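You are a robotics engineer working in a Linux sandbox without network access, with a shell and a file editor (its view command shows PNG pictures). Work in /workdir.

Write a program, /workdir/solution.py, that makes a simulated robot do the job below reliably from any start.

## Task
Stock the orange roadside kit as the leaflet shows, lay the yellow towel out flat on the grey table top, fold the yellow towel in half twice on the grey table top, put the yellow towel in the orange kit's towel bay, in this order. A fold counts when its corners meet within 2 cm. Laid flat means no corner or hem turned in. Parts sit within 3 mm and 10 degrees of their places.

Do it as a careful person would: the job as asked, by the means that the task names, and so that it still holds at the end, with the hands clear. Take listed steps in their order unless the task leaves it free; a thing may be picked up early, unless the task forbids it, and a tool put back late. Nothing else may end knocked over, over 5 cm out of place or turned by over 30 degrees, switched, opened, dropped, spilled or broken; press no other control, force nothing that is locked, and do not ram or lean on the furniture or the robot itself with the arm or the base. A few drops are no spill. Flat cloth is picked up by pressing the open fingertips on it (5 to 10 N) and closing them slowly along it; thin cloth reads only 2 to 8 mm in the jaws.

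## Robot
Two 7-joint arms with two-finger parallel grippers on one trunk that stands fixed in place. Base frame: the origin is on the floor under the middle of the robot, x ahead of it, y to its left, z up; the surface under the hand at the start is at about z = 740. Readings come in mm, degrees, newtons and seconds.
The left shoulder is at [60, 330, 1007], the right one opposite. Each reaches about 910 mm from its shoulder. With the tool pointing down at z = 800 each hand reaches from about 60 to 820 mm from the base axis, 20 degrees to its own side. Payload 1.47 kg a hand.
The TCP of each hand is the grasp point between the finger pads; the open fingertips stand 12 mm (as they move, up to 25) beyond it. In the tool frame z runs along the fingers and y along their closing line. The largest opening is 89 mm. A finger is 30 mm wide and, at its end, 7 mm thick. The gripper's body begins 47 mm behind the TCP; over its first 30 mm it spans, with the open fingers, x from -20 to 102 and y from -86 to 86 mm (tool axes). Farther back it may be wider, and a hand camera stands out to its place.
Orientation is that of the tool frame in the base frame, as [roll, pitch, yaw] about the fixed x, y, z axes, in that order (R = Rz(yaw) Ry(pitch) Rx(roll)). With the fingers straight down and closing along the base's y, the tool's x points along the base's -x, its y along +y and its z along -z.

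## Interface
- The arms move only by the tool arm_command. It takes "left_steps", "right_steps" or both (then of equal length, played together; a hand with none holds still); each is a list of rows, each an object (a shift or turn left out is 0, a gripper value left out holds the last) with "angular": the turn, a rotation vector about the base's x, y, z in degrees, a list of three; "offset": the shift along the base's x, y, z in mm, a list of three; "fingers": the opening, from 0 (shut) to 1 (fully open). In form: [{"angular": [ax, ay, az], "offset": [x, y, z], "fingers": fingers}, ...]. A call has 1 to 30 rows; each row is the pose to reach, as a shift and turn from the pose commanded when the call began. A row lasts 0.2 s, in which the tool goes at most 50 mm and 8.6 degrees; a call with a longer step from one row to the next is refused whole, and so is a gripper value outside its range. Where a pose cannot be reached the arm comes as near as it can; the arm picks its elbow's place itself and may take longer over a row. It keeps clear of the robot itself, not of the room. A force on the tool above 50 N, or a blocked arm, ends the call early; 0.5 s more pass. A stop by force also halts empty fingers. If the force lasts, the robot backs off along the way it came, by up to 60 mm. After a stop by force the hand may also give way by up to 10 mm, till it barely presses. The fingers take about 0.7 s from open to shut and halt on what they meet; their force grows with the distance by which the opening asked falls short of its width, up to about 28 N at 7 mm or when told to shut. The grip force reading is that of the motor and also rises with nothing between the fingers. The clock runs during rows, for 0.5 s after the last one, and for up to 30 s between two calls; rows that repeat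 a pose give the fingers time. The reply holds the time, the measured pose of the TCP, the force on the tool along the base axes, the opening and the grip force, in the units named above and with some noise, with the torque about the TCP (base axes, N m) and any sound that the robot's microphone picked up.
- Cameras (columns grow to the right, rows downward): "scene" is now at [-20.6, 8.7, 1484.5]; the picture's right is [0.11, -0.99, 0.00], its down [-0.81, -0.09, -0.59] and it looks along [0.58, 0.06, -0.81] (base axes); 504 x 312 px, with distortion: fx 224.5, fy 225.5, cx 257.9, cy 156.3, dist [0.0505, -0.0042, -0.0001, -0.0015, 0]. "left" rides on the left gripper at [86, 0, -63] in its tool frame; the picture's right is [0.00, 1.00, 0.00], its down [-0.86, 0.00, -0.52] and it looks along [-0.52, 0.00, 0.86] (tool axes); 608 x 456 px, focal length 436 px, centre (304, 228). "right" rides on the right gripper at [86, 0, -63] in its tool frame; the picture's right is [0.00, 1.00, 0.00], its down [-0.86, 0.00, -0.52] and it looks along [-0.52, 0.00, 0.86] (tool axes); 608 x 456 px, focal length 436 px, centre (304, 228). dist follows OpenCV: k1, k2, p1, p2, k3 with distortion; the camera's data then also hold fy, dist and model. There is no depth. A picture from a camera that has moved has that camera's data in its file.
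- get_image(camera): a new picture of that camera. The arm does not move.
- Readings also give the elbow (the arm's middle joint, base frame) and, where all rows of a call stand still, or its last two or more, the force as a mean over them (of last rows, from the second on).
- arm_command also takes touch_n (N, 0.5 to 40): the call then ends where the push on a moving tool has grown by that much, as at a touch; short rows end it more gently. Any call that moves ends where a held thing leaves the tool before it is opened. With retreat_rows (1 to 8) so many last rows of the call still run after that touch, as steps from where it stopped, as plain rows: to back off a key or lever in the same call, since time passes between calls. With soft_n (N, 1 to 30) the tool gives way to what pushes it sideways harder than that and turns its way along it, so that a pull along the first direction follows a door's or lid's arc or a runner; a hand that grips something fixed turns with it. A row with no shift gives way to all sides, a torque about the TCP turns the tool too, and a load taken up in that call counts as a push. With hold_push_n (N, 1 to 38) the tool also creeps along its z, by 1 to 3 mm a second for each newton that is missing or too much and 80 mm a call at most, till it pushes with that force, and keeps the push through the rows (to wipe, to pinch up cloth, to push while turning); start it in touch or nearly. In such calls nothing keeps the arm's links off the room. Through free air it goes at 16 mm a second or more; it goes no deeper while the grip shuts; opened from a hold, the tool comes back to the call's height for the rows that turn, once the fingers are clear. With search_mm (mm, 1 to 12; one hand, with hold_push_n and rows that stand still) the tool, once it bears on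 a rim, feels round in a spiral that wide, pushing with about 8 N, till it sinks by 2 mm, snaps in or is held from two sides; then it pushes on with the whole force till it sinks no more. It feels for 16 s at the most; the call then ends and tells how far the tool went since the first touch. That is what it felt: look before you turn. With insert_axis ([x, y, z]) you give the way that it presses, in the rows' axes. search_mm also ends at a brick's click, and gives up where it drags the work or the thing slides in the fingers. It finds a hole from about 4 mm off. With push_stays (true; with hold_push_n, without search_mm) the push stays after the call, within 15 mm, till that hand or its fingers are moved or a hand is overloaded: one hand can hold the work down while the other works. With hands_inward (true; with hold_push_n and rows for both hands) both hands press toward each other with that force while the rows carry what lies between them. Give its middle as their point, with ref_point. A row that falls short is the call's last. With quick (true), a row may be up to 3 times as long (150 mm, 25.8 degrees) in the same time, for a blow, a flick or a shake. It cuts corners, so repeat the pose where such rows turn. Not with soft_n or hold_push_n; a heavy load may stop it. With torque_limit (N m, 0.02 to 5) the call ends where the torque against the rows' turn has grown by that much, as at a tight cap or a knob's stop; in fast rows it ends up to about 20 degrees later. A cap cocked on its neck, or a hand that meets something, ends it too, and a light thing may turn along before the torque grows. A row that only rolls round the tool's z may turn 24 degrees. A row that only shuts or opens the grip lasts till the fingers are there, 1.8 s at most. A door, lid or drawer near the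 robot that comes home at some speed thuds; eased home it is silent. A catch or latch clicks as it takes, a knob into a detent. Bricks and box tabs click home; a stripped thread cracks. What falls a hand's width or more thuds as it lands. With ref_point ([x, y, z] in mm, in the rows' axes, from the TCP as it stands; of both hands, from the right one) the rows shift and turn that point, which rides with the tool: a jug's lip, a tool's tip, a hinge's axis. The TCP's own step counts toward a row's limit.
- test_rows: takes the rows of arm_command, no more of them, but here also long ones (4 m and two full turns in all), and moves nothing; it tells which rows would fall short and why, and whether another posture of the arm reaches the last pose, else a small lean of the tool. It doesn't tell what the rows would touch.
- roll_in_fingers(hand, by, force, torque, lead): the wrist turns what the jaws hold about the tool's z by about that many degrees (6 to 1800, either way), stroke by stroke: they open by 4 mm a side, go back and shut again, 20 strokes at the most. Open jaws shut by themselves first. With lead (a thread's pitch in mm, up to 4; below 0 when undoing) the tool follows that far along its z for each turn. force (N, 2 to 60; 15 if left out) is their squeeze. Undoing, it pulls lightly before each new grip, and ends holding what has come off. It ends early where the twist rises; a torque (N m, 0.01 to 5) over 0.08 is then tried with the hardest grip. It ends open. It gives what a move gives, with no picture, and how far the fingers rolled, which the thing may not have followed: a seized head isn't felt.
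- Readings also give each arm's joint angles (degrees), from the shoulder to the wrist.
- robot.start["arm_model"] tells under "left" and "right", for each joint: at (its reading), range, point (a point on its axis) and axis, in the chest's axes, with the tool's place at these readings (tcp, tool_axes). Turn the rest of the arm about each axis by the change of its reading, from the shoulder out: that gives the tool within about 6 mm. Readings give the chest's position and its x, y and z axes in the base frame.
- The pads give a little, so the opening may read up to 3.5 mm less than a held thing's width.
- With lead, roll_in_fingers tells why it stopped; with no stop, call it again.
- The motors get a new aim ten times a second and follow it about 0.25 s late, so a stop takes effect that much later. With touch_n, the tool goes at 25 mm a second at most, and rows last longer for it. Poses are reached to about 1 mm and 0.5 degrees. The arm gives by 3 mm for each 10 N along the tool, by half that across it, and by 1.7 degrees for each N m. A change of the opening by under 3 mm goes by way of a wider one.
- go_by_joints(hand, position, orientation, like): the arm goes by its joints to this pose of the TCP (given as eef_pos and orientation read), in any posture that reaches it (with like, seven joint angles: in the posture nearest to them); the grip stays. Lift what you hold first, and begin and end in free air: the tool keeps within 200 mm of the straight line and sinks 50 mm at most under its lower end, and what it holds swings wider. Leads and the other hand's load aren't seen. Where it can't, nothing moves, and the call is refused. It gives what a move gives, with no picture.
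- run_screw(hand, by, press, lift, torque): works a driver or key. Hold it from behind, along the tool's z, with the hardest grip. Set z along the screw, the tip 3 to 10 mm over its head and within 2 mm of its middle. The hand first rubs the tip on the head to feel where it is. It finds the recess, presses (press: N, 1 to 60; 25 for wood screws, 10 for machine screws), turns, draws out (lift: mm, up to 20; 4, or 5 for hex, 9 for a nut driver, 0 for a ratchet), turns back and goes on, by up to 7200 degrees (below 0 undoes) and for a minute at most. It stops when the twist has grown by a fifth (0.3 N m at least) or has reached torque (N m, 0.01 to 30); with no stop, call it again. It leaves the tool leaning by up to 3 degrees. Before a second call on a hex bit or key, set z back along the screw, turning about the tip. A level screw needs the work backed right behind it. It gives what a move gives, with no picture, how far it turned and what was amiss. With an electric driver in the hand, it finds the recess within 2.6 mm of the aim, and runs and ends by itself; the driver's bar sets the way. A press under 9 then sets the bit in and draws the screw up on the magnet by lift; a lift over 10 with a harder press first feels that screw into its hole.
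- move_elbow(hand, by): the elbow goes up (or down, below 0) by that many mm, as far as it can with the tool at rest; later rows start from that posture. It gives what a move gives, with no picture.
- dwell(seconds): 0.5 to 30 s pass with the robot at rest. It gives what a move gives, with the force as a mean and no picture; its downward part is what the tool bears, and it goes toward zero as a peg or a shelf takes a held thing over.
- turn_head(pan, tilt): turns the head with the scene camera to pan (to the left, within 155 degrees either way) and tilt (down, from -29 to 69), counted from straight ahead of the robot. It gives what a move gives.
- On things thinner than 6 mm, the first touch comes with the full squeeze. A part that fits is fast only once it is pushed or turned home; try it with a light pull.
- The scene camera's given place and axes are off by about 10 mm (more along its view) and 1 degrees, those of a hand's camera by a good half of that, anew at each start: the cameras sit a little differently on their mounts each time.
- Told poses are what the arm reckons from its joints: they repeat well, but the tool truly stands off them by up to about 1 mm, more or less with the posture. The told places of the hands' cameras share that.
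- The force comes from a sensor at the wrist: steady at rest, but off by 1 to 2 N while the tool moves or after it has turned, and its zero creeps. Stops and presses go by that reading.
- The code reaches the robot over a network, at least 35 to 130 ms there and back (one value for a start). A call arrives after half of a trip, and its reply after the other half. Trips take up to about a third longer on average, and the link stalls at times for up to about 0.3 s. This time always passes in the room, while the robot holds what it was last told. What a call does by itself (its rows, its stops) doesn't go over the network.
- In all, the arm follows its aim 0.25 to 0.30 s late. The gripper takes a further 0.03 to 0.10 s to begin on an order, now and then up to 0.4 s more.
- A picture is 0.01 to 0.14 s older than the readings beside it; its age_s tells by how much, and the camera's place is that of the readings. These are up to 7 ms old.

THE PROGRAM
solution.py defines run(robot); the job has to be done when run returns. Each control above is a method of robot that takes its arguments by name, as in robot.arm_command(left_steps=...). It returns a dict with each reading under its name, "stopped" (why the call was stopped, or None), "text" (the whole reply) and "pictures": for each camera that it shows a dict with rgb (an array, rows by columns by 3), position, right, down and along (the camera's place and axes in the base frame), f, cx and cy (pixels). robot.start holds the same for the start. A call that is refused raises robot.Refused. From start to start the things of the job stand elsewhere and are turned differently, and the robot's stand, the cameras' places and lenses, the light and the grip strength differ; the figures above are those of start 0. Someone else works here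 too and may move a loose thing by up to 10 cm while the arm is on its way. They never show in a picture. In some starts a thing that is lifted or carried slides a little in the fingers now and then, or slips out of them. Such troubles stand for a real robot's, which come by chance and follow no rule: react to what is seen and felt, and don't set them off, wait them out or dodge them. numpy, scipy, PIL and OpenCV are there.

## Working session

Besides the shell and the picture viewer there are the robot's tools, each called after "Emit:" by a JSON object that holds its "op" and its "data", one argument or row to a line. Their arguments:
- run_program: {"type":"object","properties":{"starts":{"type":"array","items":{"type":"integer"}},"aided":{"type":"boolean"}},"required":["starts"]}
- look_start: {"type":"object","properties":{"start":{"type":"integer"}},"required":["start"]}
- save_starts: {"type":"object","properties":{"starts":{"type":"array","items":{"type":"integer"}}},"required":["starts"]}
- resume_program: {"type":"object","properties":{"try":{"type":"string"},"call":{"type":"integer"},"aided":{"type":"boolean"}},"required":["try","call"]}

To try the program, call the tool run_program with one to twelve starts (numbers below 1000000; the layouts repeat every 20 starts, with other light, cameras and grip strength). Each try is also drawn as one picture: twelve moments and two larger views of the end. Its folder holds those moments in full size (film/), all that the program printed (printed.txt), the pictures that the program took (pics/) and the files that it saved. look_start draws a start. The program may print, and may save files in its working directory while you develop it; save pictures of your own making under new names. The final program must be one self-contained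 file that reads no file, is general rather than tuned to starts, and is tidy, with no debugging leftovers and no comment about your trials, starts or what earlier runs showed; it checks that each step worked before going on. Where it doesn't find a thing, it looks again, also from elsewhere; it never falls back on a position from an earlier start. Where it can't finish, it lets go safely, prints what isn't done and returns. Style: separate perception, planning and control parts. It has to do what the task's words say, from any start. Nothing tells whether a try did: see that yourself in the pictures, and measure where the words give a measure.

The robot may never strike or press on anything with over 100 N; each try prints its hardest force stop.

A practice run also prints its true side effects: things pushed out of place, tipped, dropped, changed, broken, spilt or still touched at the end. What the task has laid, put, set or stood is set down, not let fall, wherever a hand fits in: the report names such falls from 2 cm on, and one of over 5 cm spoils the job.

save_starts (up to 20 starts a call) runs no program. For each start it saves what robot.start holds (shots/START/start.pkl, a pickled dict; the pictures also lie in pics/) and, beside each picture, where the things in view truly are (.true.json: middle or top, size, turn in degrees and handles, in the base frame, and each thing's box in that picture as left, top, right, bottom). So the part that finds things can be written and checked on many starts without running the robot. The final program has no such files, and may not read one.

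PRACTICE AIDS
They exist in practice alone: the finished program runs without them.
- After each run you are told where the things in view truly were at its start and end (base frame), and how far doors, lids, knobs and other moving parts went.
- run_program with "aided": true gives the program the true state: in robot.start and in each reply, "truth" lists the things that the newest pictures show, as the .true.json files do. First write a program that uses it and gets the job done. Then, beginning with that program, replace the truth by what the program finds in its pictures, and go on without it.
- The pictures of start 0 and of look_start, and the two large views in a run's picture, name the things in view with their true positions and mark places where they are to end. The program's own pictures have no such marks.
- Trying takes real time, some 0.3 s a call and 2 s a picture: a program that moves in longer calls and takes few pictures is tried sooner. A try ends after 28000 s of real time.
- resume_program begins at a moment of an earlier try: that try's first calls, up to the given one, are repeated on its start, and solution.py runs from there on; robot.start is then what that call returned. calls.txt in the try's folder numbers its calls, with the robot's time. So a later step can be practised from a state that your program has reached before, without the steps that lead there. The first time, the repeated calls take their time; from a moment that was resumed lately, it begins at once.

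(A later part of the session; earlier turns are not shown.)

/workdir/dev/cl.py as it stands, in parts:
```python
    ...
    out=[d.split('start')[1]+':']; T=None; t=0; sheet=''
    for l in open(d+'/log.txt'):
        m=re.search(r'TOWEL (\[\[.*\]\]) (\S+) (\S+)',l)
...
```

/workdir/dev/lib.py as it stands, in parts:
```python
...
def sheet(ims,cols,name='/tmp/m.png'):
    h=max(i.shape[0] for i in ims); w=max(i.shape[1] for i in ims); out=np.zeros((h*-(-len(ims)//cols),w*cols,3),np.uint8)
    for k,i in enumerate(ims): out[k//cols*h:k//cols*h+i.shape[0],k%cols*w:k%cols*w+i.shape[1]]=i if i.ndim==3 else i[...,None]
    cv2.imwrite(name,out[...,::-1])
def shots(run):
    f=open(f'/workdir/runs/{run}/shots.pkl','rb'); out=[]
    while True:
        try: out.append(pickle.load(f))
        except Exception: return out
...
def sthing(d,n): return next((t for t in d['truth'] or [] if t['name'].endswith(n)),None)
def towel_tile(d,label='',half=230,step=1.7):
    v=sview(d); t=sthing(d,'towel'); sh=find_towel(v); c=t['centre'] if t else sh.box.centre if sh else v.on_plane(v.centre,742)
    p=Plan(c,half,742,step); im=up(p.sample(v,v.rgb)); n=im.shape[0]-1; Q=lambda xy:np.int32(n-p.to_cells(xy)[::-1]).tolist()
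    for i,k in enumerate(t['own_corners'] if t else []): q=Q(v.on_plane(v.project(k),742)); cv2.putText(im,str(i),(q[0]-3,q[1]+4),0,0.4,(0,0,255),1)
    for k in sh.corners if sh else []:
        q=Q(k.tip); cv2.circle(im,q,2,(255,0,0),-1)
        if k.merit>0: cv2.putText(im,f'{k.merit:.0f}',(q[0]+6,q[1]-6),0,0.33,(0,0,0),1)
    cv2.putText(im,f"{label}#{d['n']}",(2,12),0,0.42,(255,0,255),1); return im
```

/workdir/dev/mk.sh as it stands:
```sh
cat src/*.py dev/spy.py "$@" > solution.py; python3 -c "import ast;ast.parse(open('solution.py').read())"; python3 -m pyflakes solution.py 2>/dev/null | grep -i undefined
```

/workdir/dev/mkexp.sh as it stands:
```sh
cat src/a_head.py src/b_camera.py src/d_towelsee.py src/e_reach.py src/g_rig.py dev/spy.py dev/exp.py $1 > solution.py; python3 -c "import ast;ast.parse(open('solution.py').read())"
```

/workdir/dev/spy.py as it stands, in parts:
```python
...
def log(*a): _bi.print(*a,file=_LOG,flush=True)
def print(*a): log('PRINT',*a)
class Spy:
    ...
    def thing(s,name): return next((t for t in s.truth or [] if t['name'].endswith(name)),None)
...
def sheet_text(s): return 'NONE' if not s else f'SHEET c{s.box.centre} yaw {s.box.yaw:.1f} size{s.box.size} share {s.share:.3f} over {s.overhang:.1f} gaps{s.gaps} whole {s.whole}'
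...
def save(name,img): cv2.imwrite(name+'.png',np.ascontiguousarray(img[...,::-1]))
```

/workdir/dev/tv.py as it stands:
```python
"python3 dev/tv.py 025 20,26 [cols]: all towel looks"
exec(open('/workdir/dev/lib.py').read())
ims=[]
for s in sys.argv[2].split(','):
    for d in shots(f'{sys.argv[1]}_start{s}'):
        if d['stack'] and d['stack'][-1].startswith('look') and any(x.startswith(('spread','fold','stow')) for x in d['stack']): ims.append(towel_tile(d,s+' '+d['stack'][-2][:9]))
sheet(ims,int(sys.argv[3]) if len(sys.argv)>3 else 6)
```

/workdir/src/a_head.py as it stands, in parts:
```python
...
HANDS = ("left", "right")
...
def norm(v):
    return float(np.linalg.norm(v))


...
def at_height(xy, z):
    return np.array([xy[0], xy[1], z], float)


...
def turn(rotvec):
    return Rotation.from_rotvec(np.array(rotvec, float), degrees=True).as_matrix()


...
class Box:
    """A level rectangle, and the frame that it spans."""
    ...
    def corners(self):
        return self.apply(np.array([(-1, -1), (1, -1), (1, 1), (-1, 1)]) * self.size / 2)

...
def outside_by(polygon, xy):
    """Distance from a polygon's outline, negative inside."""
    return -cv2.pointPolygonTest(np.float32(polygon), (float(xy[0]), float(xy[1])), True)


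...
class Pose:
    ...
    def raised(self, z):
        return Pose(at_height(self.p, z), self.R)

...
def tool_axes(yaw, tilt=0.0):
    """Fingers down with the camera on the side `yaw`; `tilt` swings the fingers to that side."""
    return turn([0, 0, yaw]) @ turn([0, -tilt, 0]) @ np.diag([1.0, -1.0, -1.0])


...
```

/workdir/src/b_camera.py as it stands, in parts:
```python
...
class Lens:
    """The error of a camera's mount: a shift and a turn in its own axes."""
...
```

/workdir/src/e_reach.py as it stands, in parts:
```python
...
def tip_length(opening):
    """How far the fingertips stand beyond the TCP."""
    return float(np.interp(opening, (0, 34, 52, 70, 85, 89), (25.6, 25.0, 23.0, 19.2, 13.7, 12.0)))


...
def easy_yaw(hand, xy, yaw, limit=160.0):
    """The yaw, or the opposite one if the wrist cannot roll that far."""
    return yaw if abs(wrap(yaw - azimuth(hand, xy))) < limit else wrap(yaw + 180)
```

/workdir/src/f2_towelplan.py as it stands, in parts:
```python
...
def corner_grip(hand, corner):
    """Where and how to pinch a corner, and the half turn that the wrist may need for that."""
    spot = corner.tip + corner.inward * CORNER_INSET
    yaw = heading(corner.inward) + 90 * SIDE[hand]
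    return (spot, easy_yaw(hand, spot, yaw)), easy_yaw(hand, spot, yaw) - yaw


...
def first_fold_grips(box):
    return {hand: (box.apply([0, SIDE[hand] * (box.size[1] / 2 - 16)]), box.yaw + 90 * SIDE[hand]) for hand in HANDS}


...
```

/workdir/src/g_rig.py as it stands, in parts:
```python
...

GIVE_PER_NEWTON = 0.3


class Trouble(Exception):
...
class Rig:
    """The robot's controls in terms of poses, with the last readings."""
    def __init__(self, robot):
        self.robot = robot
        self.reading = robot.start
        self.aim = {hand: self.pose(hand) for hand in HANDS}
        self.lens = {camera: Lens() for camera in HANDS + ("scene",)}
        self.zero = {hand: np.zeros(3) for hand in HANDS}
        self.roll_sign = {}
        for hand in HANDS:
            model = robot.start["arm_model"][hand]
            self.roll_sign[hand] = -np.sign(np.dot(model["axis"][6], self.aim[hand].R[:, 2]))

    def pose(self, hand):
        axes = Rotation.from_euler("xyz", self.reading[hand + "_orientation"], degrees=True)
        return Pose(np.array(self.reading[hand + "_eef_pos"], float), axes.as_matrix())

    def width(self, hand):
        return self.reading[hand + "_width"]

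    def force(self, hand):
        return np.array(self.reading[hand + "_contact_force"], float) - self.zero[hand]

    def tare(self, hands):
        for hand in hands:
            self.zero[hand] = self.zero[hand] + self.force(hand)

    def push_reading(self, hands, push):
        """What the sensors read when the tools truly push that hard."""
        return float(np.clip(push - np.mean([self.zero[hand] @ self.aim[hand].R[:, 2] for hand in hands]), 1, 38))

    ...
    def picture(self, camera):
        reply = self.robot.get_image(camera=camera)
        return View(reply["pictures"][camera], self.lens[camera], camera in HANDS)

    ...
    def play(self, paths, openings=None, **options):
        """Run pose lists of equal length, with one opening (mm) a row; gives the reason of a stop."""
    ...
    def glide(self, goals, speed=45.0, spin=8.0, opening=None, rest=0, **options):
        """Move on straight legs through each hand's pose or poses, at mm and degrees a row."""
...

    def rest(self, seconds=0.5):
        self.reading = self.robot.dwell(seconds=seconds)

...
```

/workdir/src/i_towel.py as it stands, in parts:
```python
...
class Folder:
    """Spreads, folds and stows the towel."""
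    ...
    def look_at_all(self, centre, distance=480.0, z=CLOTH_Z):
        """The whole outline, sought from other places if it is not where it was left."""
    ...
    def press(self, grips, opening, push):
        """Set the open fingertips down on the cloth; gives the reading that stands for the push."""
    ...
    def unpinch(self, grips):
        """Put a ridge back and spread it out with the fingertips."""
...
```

View /tmp/m.png

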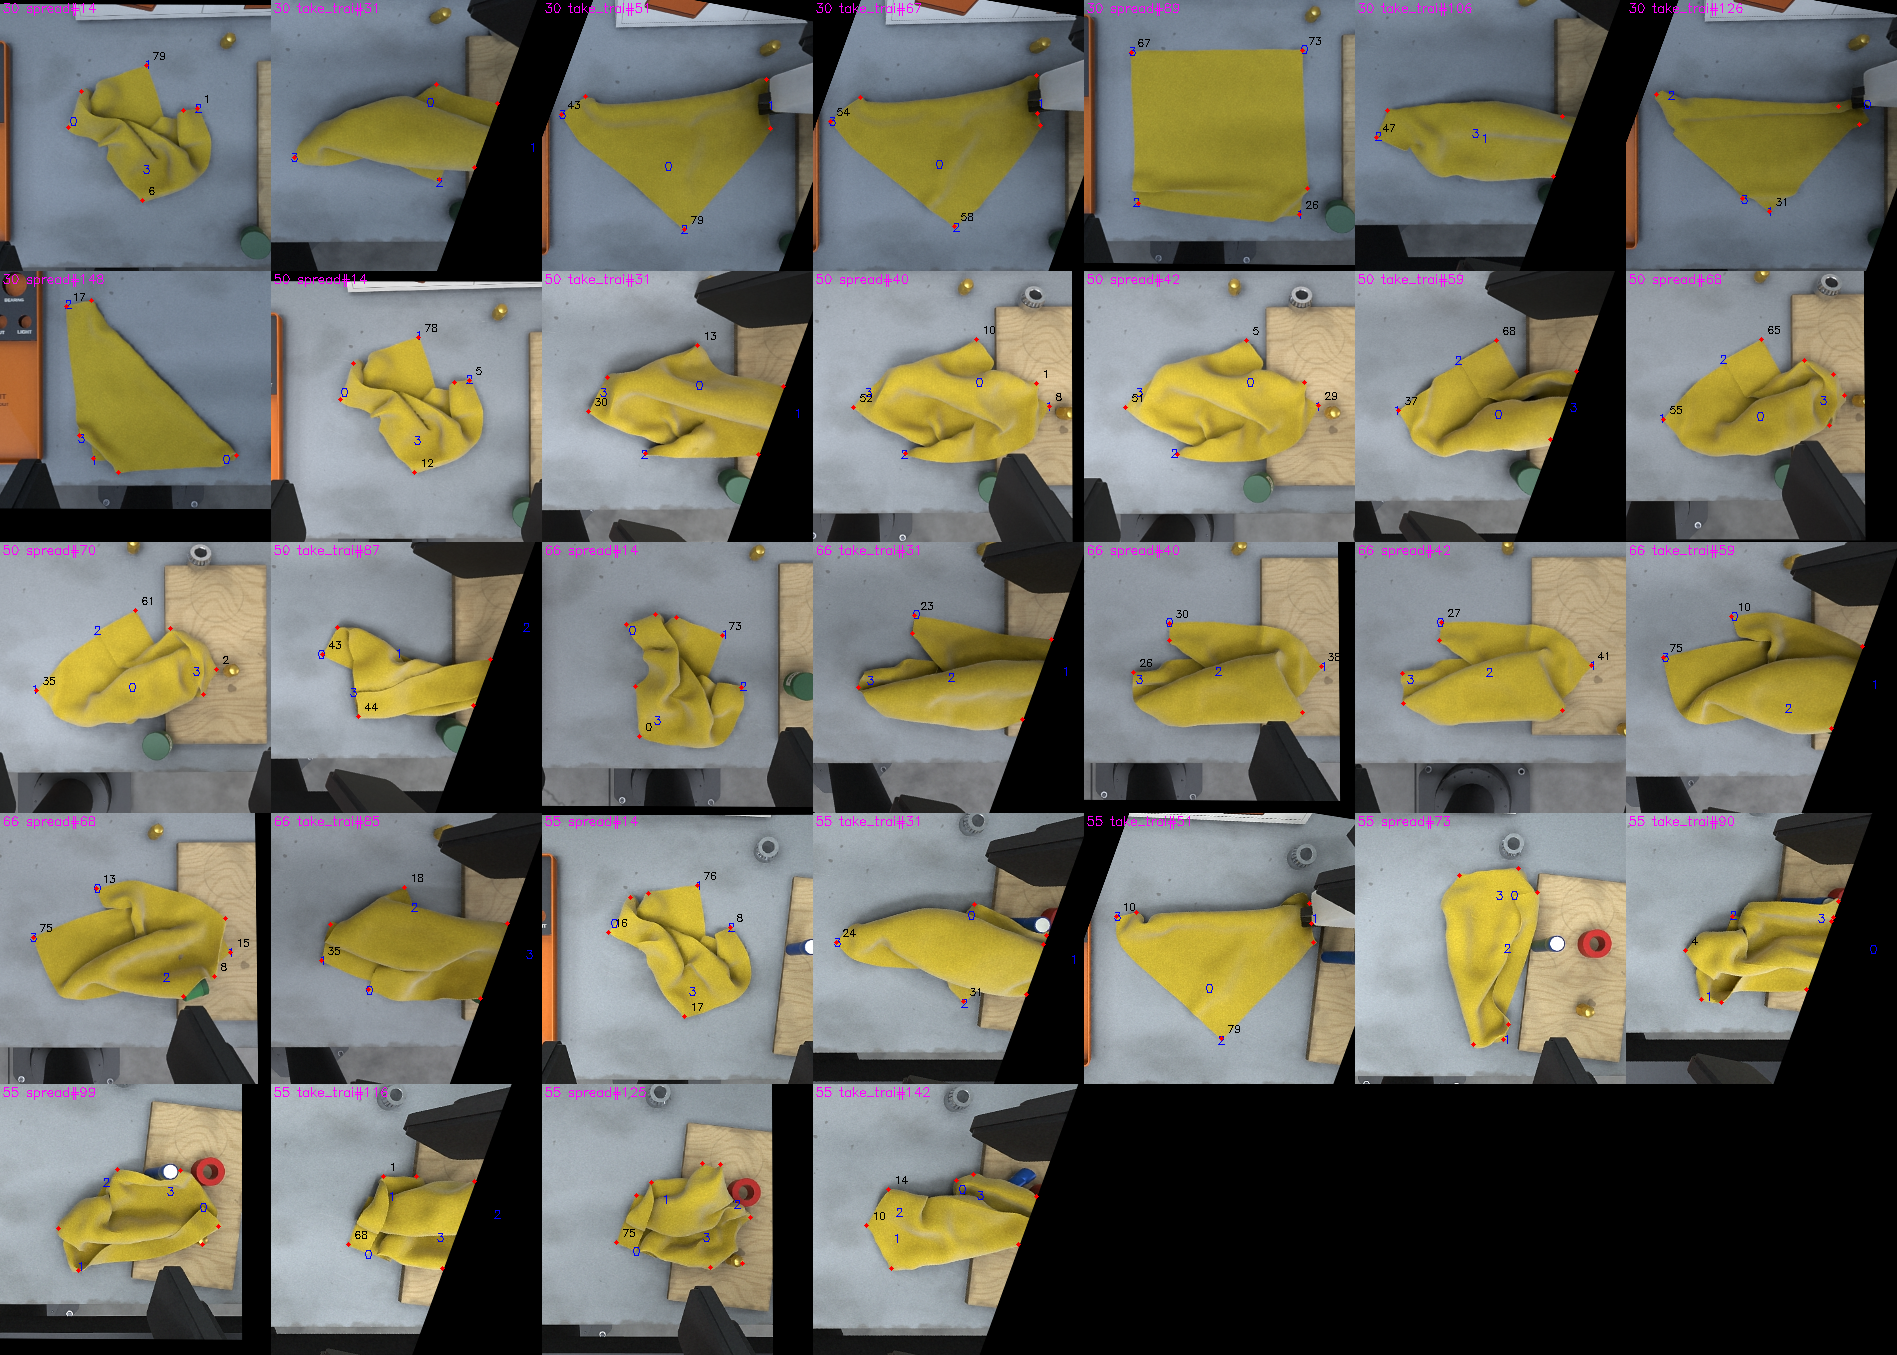

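```bash
cd /workdir && cat > dev/pv.py <<'E'
exec(open('/workdir/dev/lib.py').read())
import re,ast
ims=[]
for d in sorted(glob.glob(f'runs/{sys.argv[1]}_start*')):
    L=open(d+'/log.txt').read().split('\n'); SH=shots(d[5:])
    for i,l in enumerate(L):
        if not l.startswith('PINCH'): continue
        g=ast.literal_eval(l[l.index('{'):l.index('}')+1])
        for h,(xy,yaw,w) in g.items():
            j=i
            while 'hold_' not in L[j]: j-=1
            e=j
            while 'hold_' in L[j]: j-=1
            P=lambda k:[np.array(ast.literal_eval(x)) for x in re.search(h[0]+r' p(\S+) F(\S+) w(\S+) M(\S+) o(\S+)',L[k]).groups()]
            z=P(j-1); R=tool_axes(yaw); n=int(L[i-1].split()[1])
            prev=[s for s in SH if s['n']<n and sthing(s,'towel')][-1]; T=np.array(sthing(prev,'towel')['own_corners']); k=T[np.argmin(np.linalg.norm(T[:,:2]-xy,axis=1))]
            loc=(k-at_height(xy,741))@R
            if abs(norm(loc[:2])-39)>8: continue
            print(d[-2:],n,h[0],'w',w,'tip',loc.round(),' '.join(f"[z{p[0][2]-760:.1f} F{(p[1]-z[1])[2]:.0f} e{1000*((p[3]-z[3])@R[:,0])/max((p[1]-z[1])[2],1):.0f},{1000*((p[3]-z[3])@R[:,1])/max((p[1]-z[1])[2],1):.0f}]" for p in map(P,range(j+1,e))),'BAD' if w<1.3 else '')
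            if w<1.3 or len(ims)%3==0:
                im=[s for s in SH if s['n']>n and s['cam']==h][0]['pic']['rgb'][130:400,150:460].copy(); cv2.putText(im,f'{d[-2:]} {n} w{w}',(2,12),0,.45,(255,0,255),1); ims.append(im)
sheet(ims[:18],6)
E
python3 dev/pv.py 025
```

```text
20 24 l w 2.8 tip [ -1. -41.   0.] [z4.1 F8 e-8,-8] [z5.9 F8 e10,3] [z6.5 F7 e7,-1] 
20 47 r w 2.4 tip [  0. -43.   0.] [z4.8 F7 e-17,1] [z6.7 F7 e-19,4] [z7.2 F8 e-26,5] 
20 75 r w 0.0 tip [  2. -41.  -1.] [z4.7 F7 e-5,-12] [z6.2 F8 e-17,-9] [z7.2 F6 e-14,-8] BAD
26 25 r w 2.4 tip [-1. 42.  0.] [z3.8 F7 e-13,-16] [z5.9 F8 e-22,-11] [z6.6 F8 e-11,-17] 
26 53 r w 2.8 tip [-3. 38. -9.] [z13.0 F8 e-8,-11] [z14.8 F8 e0,-6] [z15.4 F7 e-3,-6] 
26 89 l w 0.0 tip [  1. -40.   0.] [z3.9 F8 e19,1] [z5.7 F7 e18,-3] [z6.2 F7 e14,1] BAD
26 105 l w 0.0 tip [ -1. -42.   0.] [z3.9 F9 e23,7] [z5.6 F9 e17,1] [z6.4 F7 e18,7] BAD
26 121 l w 0.0 tip [ -0. -42.   0.] [z3.8 F7 e20,10] [z5.6 F8 e18,12] [z6.3 F7 e16,5] BAD
30 25 r w 3.2 tip [-1. 41.  0.] [z3.8 F8 e13,-4] [z5.4 F7 e6,3] [z6.2 F7 e1,3] 
30 61 l w 0.0 tip [  1. -40.   0.] [z4.0 F8 e16,-0] [z5.7 F7 e7,3] [z6.3 F8 e14,-2] BAD
30 77 l w 2.0 tip [ -1. -41.   0.] [z3.8 F8 e13,-0] [z5.7 F9 e12,-4] [z6.5 F6 e10,-12] 
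30 100 r w 2.3 tip [ -0.  35. -16.] [z4.1 F8 e-0,-6] [z5.7 F8 e-8,9] [z6.2 F8 e-3,6] 
30 136 l w 4.3 tip [  1. -38.  -5.] [z4.3 F7 e-1,-1] [z6.2 F8 e-26,-6] [z7.0 F7 e-18,-3] 
30 159 r w 1.3 tip [-2. 40.  0.] [z4.6 F7 e37,6] [z6.2 F8 e29,3] [z7.0 F8 e19,-6] 
35 25 r w 2.7 tip [-1. 41.  0.] [z2.8 F8 e4,-8] [z4.8 F7 e4,1] [z5.3 F7 e-13,-5] 
35 51 r w 0.0 tip [-0. 41.  0.] [z10.7 F7 e-31,8] [z12.5 F8 e-20,5] [z13.3 F5 e-10,15] BAD
35 67 r w 0.0 tip [-0. 41.  0.] [z10.7 F8 e-36,4] [z12.4 F9 e-33,7] [z13.3 F8 e-31,10] BAD
40 24 l w 2.4 tip [ -1. -41.   0.] [z4.0 F8 e-13,-3] [z6.0 F6 e10,-3] [z6.7 F8 e2,-4] 
40 47 r w 1.5 tip [ 3. 41. -6.] [z4.5 F6 e12,11] [z6.1 F8 e12,15] [z6.9 F8 e13,11] 
40 64 r w 3.3 tip [ 3. 37. -9.] [z8.3 F2 e-3,-6] [z6.1 F8 e37,-27] [z6.1 F8 e32,-15] 
46 25 r w 3.1 tip [-2. 40.  0.] [z4.1 F6 e-16,-11] [z5.7 F8 e-8,-4] [z6.3 F7 e-10,-1] 
46 61 l w 0.0 tip [  1. -43.   0.] [z4.2 F9 e18,6] [z5.8 F7 e18,-3] [z6.3 F7 e11,-5] BAD
46 77 l w 2.9 tip [ -1. -42.   0.] [z4.2 F7 e13,6] [z5.7 F7 e20,-4] [z6.5 F7 e20,-5] 
46 100 r w 0.5 tip [-2. 40.  0.] [z4.0 F7 e-2,-15] [z5.8 F8 e-20,-12] [z6.4 F7 e-24,-10] BAD
46 116 r w 2.4 tip [-2. 39.  0.] [z4.0 F7 e-10,-10] [z5.8 F8 e-18,-7] [z6.5 F8 e-14,-10] 
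46 139 r w 2.9 tip [35. -2. -2.] [z6.4 F6 e-34,-4] [z8.1 F8 e-27,-10] [z9.2 F7 e-26,-11] 
50 25 r w 2.8 tip [ 1. 41.  0.] [z4.3 F8 e3,-10] [z5.8 F7 e-0,-10] [z6.6 F6 e-14,-7] 
55 25 r w 3.1 tip [-1. 39.  0.] [z4.3 F8 e2,-6] [z5.7 F8 e-7,-1] [z6.5 F7 e-18,-5] 
55 61 l w 1.9 tip [  1. -42.   0.] [z4.3 F7 e23,-1] [z5.9 F7 e28,-9] [z6.4 F7 e21,-13] 
55 110 r w 4.0 tip [28. 29.  0.] [z6.0 F2 e-87,-24] [z6.3 F7 e-51,11] [z7.1 F7 e-40,11] 
55 136 r w 12.4 tip [-26. -17.  -2.] [z6.2 F6 e-34,5] [z7.9 F8 e-28,9] [z8.7 F8 e-25,11] 
60 24 l w 2.8 tip [ -0. -41.   0.] [z4.1 F8 e-8,0] [z6.1 F10 e-16,-4] [z6.4 F7 e4,1] 
60 49 r w 12.8 tip [-1. 43.  0.] [z4.8 F6 e3,1] [z6.6 F8 e8,2] [z7.5 F8 e-3,-2] 
60 75 r w 1.6 tip [ 0. 43. -1.] [z5.0 F7 e27,6] [z6.7 F7 e27,-2] [z7.4 F7 e13,-2] 
66 25 r w 2.4 tip [-0. 42.  0.] [z4.4 F5 e-18,-10] [z6.3 F8 e-11,-9] [z6.7 F7 e-12,-1] 
66 53 r w 2.9 tip [-1. 39. -9.] [z13.1 F6 e-12,-11] [z15.1 F8 e-9,-5] [z15.7 F7 e-9,-7] 
66 79 r w 2.9 tip [ 0. 39.  0.] [z4.2 F6 e9,-0] [z6.0 F9 e-4,3] [z6.6 F7 e-4,-1] 
70 25 r w 2.7 tip [-1. 42.  0.] [z4.2 F7 e-5,-14] [z5.8 F9 e1,-6] [z6.3 F8 e-11,-11] 
75 25 r w 2.7 tip [-0. 42.  0.] [z4.1 F6 e-17,-3] [z5.6 F9 e-11,-8] [z6.5 F7 e-20,2] 
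75 144 r w 0.0 tip [-1. 42. -3.] [z5.8 F7 e31,14] [z7.0 F7 e28,13] [z8.4 F7 e24,6] BAD
```

View /tmp/m.png

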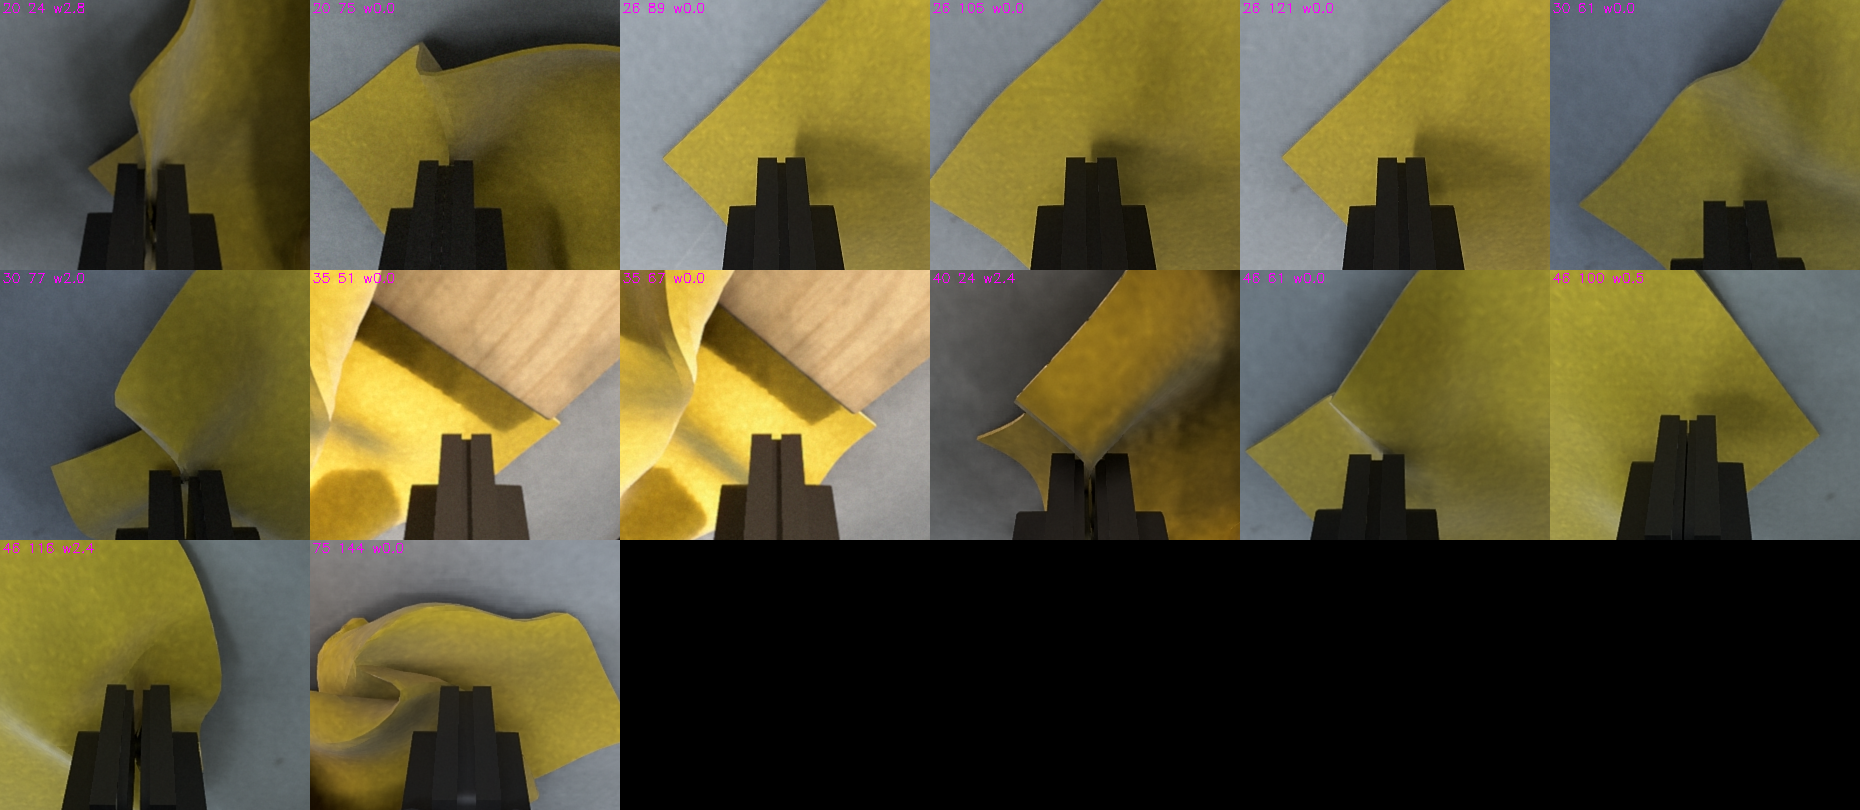

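```bash
cd /workdir
python3 - <<'E'
p='src/g_rig.py'; s=open(p).read()
s=s.replace("{hand: np.zeros(3) for hand in HANDS}","{hand: np.zeros(6) for hand in HANDS}")
s=s.replace('''    def force(self, hand):
        return np.array(self.reading[hand + "_contact_force"], float) - self.zero[hand]

    def tare(self, hands):
        for hand in hands:
            self.zero[hand] = self.zero[hand] + self.force(hand)
''','''    def wrench(self, hand):
        return np.r_[self.reading[hand + "_contact_force"], self.reading[hand + "_moment"]] - self.zero[hand]

    def force(self, hand):
        return self.wrench(hand)[:3]

    def rocking(self, hand):
        """The torque (N m) by which one fingertip bears more than the other."""
        force, moment = self.wrench(hand).reshape(2, 3) @ self.pose(hand).R
        return moment[0] + force[1] * tip_length(self.width(hand)) / 1000

    def tare(self, hands):
        for hand in hands:
            self.zero[hand] = self.zero[hand] + self.wrench(hand)
''').replace("self.zero[hand] @ self.aim","self.zero[hand][:3] @ self.aim")
s=s.replace('''    def rest(self''','''    def bear(self, hands, opening, push, rows=1):
        """Keep the fingertips pressed down at an opening, and turn the hands so that both tips share the load."""
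        paths = {hand: [Pose(self.aim[hand].p, self.aim[hand].R @ turn([TURN_PER_TORQUE * self.rocking(hand), 0, 0]))] * rows
                 for hand in hands}
        return self.play(paths, [opening] * rows, hold_push_n=self.push_reading(hands, push))

    def rest(self''').replace("GIVE_PER_NEWTON = 0.3\n","GIVE_PER_NEWTON = 0.3\nTURN_PER_TORQUE = 1.9\n")
open(p,'w').write(s)
E
cat > dev/r10.py <<'E'
class FakeBench:
    def floor(s,xy): return 744 if outside_by(s.bay.corners,xy)<0 else 749 if outside_by(s.board.corners,xy)<0 else 740
def r10(robot):
    S=Spy(robot); rig=Rig(S); rig.lens['left']=Lens([1.2,3.1,-3,-.4,-.3,-.4]); rig.lens['right']=Lens([-.6,-1.8,9.5,.2,.1,0])
    B=FakeBench(); B.middle=np.array([452,-65.]); B.bay=Box(np.array([407,255.]),0,np.array([196,204.])); B.board=Box(np.array([460,-355.]),0,np.array([300,170.]))
    return S,rig,Folder(rig,B)
E
cat > /tmp/e.py <<'E'
def run(robot):
    S,rig,F=r10(robot); ims=[]
    def st(tag,H): log('AT',tag,*[f"{h[0]} F{rig.force(h)[2]:.1f} share {1000*rig.rocking(h)/max(rig.force(h)[2],1)/(rig.width(h)/2+3.5):.2f} w{rig.width(h)}" for h in H])
    for kind,op in(('hem',50),('hem',60),('far',56),('hem',44),('far',50),('hem',70)):
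        sh=F.look_at_all(F.bench.middle); a=np.array(S.thing('towel')['own_corners']); log('AT ====',kind,op,sheet_text(sh))
        G=first_fold_grips(sh.box) if kind=='hem' else {h:corner_grip(h,min(sh.corners,key=lambda c:norm(c.tip-sh.box.corners[k])))[0] for h,k in(('left',2),('right',1))}
        if kind=='far': G={h:(g[0],g[1]+180) for h,g in G.items()}; G={h:(g[0],easy_yaw(h,*g,168)) for h,g in G.items()}
        F.press(G,op,10); st('press',G)
        for k in range(3): rig.bear(G,op,10,2); st('level',G)
        for o in(.75,.5,.25,0): rig.bear(G,op*o,10); st('gather',G)
        rig.glide({h:rig.aim[h].raised(775) for h in G},speed=10)
        for h in G: ims.append(rig.picture(h).rgb[150:400,174:434])
        log('AT moved',{h:rig.width(h) for h in G},np.int32(np.array(S.thing('towel')['own_corners'])-a).tolist())
        F.unpinch(G)
    sh=F.look_at_all(F.bench.middle); log('AT',sheet_text(sh))
    save('strip',np.vstack([np.hstack(ims[k::2]) for k in(0,1)]))
E
sh dev/mk.sh dev/r10.py /tmp/e.py
```

```text
(no output)
```

Emit:
{"op": "resume_program", "data": {
  "try": "009_start10",
  "call": 57,
  "aided": true
}}

```text
start 10: the program ran to its end; ended at 305 s after 153 calls; force stops 0; side effects: none; picture: runs/026_start10/film.png
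truly, at the start (base frame, mm): green grease pot middle [312.0, -256.0, 764.0], turned -8.0 degrees; red tape roll middle [522.0, -519.0, 749.0], turned 96.0 degrees; spare wheel bearing middle [620.0, -326.0, 756.0], turned -131.0 degrees; yellow paste bottle middle [604.0, -496.0, 774.0], turned 63.0 degrees; gold wheel nut middle [419.0, -475.0, 755.0], turned -121.0 degrees; gold wheel nut middle [431.0, -364.0, 764.0], turned -80.0 degrees; gold wheel nut middle [641.0, -217.0, 755.0], turned -47.0 degrees; blue penlight middle [371.0, -519.0, 778.0], turned 18.0 degrees; yellow towel middle [486.0, -63.0, 754.0], its own corners [[509.0, 43.0, 741.0], [605.0, -84.0, 741.0], [531.0, -170.0, 741.0], [427.0, -82.0, 741.0]], 38% lying open; grey table top top [620.0, -55.0, 740.0], turned -90.0 degrees; orange kit's towel bay top [407.0, 255.0, 744.0], turned -90.0 degrees; spares board middle [460.0, -355.0, 744.0], turned -90.0 degrees; orange kit tray middle [472.0, 255.0, 750.0], turned -90.0 degrees; roadside kit leaflet middle [781.0, -172.0, 873.0], turned -89.0 degrees
truly, at the end (base frame, mm): green grease pot middle [312.0, -256.0, 764.0], turned -7.0 degrees; red tape roll middle [522.0, -519.0, 749.0], turned 96.0 degrees; spare wheel bearing middle [620.0, -326.0, 756.0], turned -131.0 degrees; yellow paste bottle middle [604.0, -496.0, 774.0], turned 63.0 degrees; gold wheel nut middle [419.0, -475.0, 755.0], turned -121.0 degrees; gold wheel nut middle [431.0, -364.0, 764.0], turned -80.0 degrees; gold wheel nut middle [641.0, -217.0, 755.0], turned -47.0 degrees; blue penlight middle [371.0, -519.0, 778.0], turned 18.0 degrees; yellow towel middle [482.0, -54.0, 744.0], its own corners [[612.0, -196.0, 741.0], [369.0, -196.0, 742.0], [357.0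, 84.0, 741.0], [608.0, 86.0, 741.0]], 84% lying open; grey table top top [620.0, -55.0, 740.0], turned -90.0 degrees; orange kit's towel bay top [407.0, 255.0, 744.0], turned -90.0 degrees; spares board middle [460.0, -355.0, 744.0], turned -90.0 degrees
```

```bash
cd /workdir; grep -E "^AT|STOP|reach" runs/026_start10/log.txt | sed 's/AT //;s/share //g' | awk '/====|moved|STOP|reach|SHEET/{printf "\n%s\n",substr($0,1,170);next}{printf "%s %s/%s | ",substr($1,1,1),$4,$8}'; python3 - <<'E'
exec(open('/workdir/dev/lib.py').read())
ims=[towel_tile(d,'',200,1.54) for d in shots('026_start10') if d['read']['left_width']>80]
st=cv2.imread('runs/026_start10/strip.png')[...,::-1]
sheet([np.hstack([i[:260,:260] for i in ims]),st[:250],st[250:]],1)
E
```

```text
==== hem 50 SHEET c[434.2 -54.1] yaw 4.1 size[288.7 288. ] 0.952 over 4.8 gaps[11.9  2.7  6.  16.7] whole True
p 0.37/-0.24 | l 0.35/-0.05 | l -0.17/-0.16 | l 0.16/0.51 | g -0.04/0.15 | g -0.07/-0.54 | g -0.18/0.10 | g -0.59/1.09 | 
moved {'left': 3.3, 'right': 3.0} [[-15, -4, 0], [20, -4, 1], [11, 2, 0], [-18, -1, 0]]

==== hem 60 SHEET c[437.7 -53.6] yaw 3.2 size[289.8 291.8] 0.964 over 3.2 gaps[10.9  4.8 10.2 10.9] whole True
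p 0.37/-0.33 | l -0.23/-0.47 | l 0.03/-0.20 | l 0.09/-0.12 | g 0.13/0.13 | g 0.17/-0.31 | g -0.40/0.39 | g -0.36/1.54 | 
moved {'left': 2.2, 'right': 3.3} [[-18, -5, 0], [21, -1, 1], [21, 4, 0], [-15, 0, 0]]

==== far 56 SHEET c[443.1 -53.5] yaw 3.5 size[280.6 291.3] 0.930 over 5.1 gaps[15.9  6.8 10.7 10.6] whole True
p 0.01/-0.21 | l -0.05/0.07 | l -0.05/-0.02 | l -0.05/-0.04 | g -0.01/0.03 | g 0.10/0.29 | g -0.34/0.07 | g -1.08/0.37 | 
moved {'left': 3.3, 'right': 2.2} [[-11, 28, -1], [5, 6, 2], [18, 12, 0], [-10, -21, 0]]

==== hem 44 SHEET c[454.6 -48.3] yaw 1.9 size[283.5 289.6] 0.927 over 3.5 gaps[13.4  5.7 12.3  7.4] whole True
p 0.48/-0.02 | l 0.04/-0.25 | l 0.08/-0.27 | l 0.07/-0.50 | g 0.19/0.16 | g 0.05/0.02 | g -0.10/0.83 | g -0.26/-1.42 | 
moved {'left': 3.0, 'right': 3.0} [[-12, -2, 3], [13, 2, 0], [20, 3, 0], [-14, 6, 0]]

==== far 50 SHEET c[460.9 -48.3] yaw 1.4 size[290.1 290.8] 0.958 over 2.8 gaps[11.8  5.2  9.   8.4] whole True
p 0.21/0.51 | l 0.11/0.08 | l 0.09/0.19 | l 0.11/0.01 | g -0.26/-0.19 | g -0.08/0.59 | g -0.14/0.43 | g 0.01/1.30 | 
moved {'left': 2.2, 'right': 2.2} [[-11, 24, -1], [12, 0, 0], [17, -3, 0], [-13, -17, 0]]

==== hem 70 SHEET c[474.5 -52.8] yaw 0.8 size[285.2 291.7] 0.940 over 3.0 gaps[11.4  1.5 14.   8. ] whole True
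p 0.48/-0.18 | l 0.17/-0.17 | l 0.33/-0.23 | l 0.23/0.06 | g 0.28/-0.09 | g -0.32/0.27 | g -0.16/-0.34 | g 0.45/1.76 | 
moved {'left': 3.0, 'right': 3.0} [[-37, -5, 0], [35, -3, 1], [35, 2, 0], [-27, 0, 0]]

SHEET c[485.2 -53.7] yaw 0.7 size[250.  290.3] 0.825 over 9.5 gaps[11.7  2.9 10.3  8.8] whole True
```

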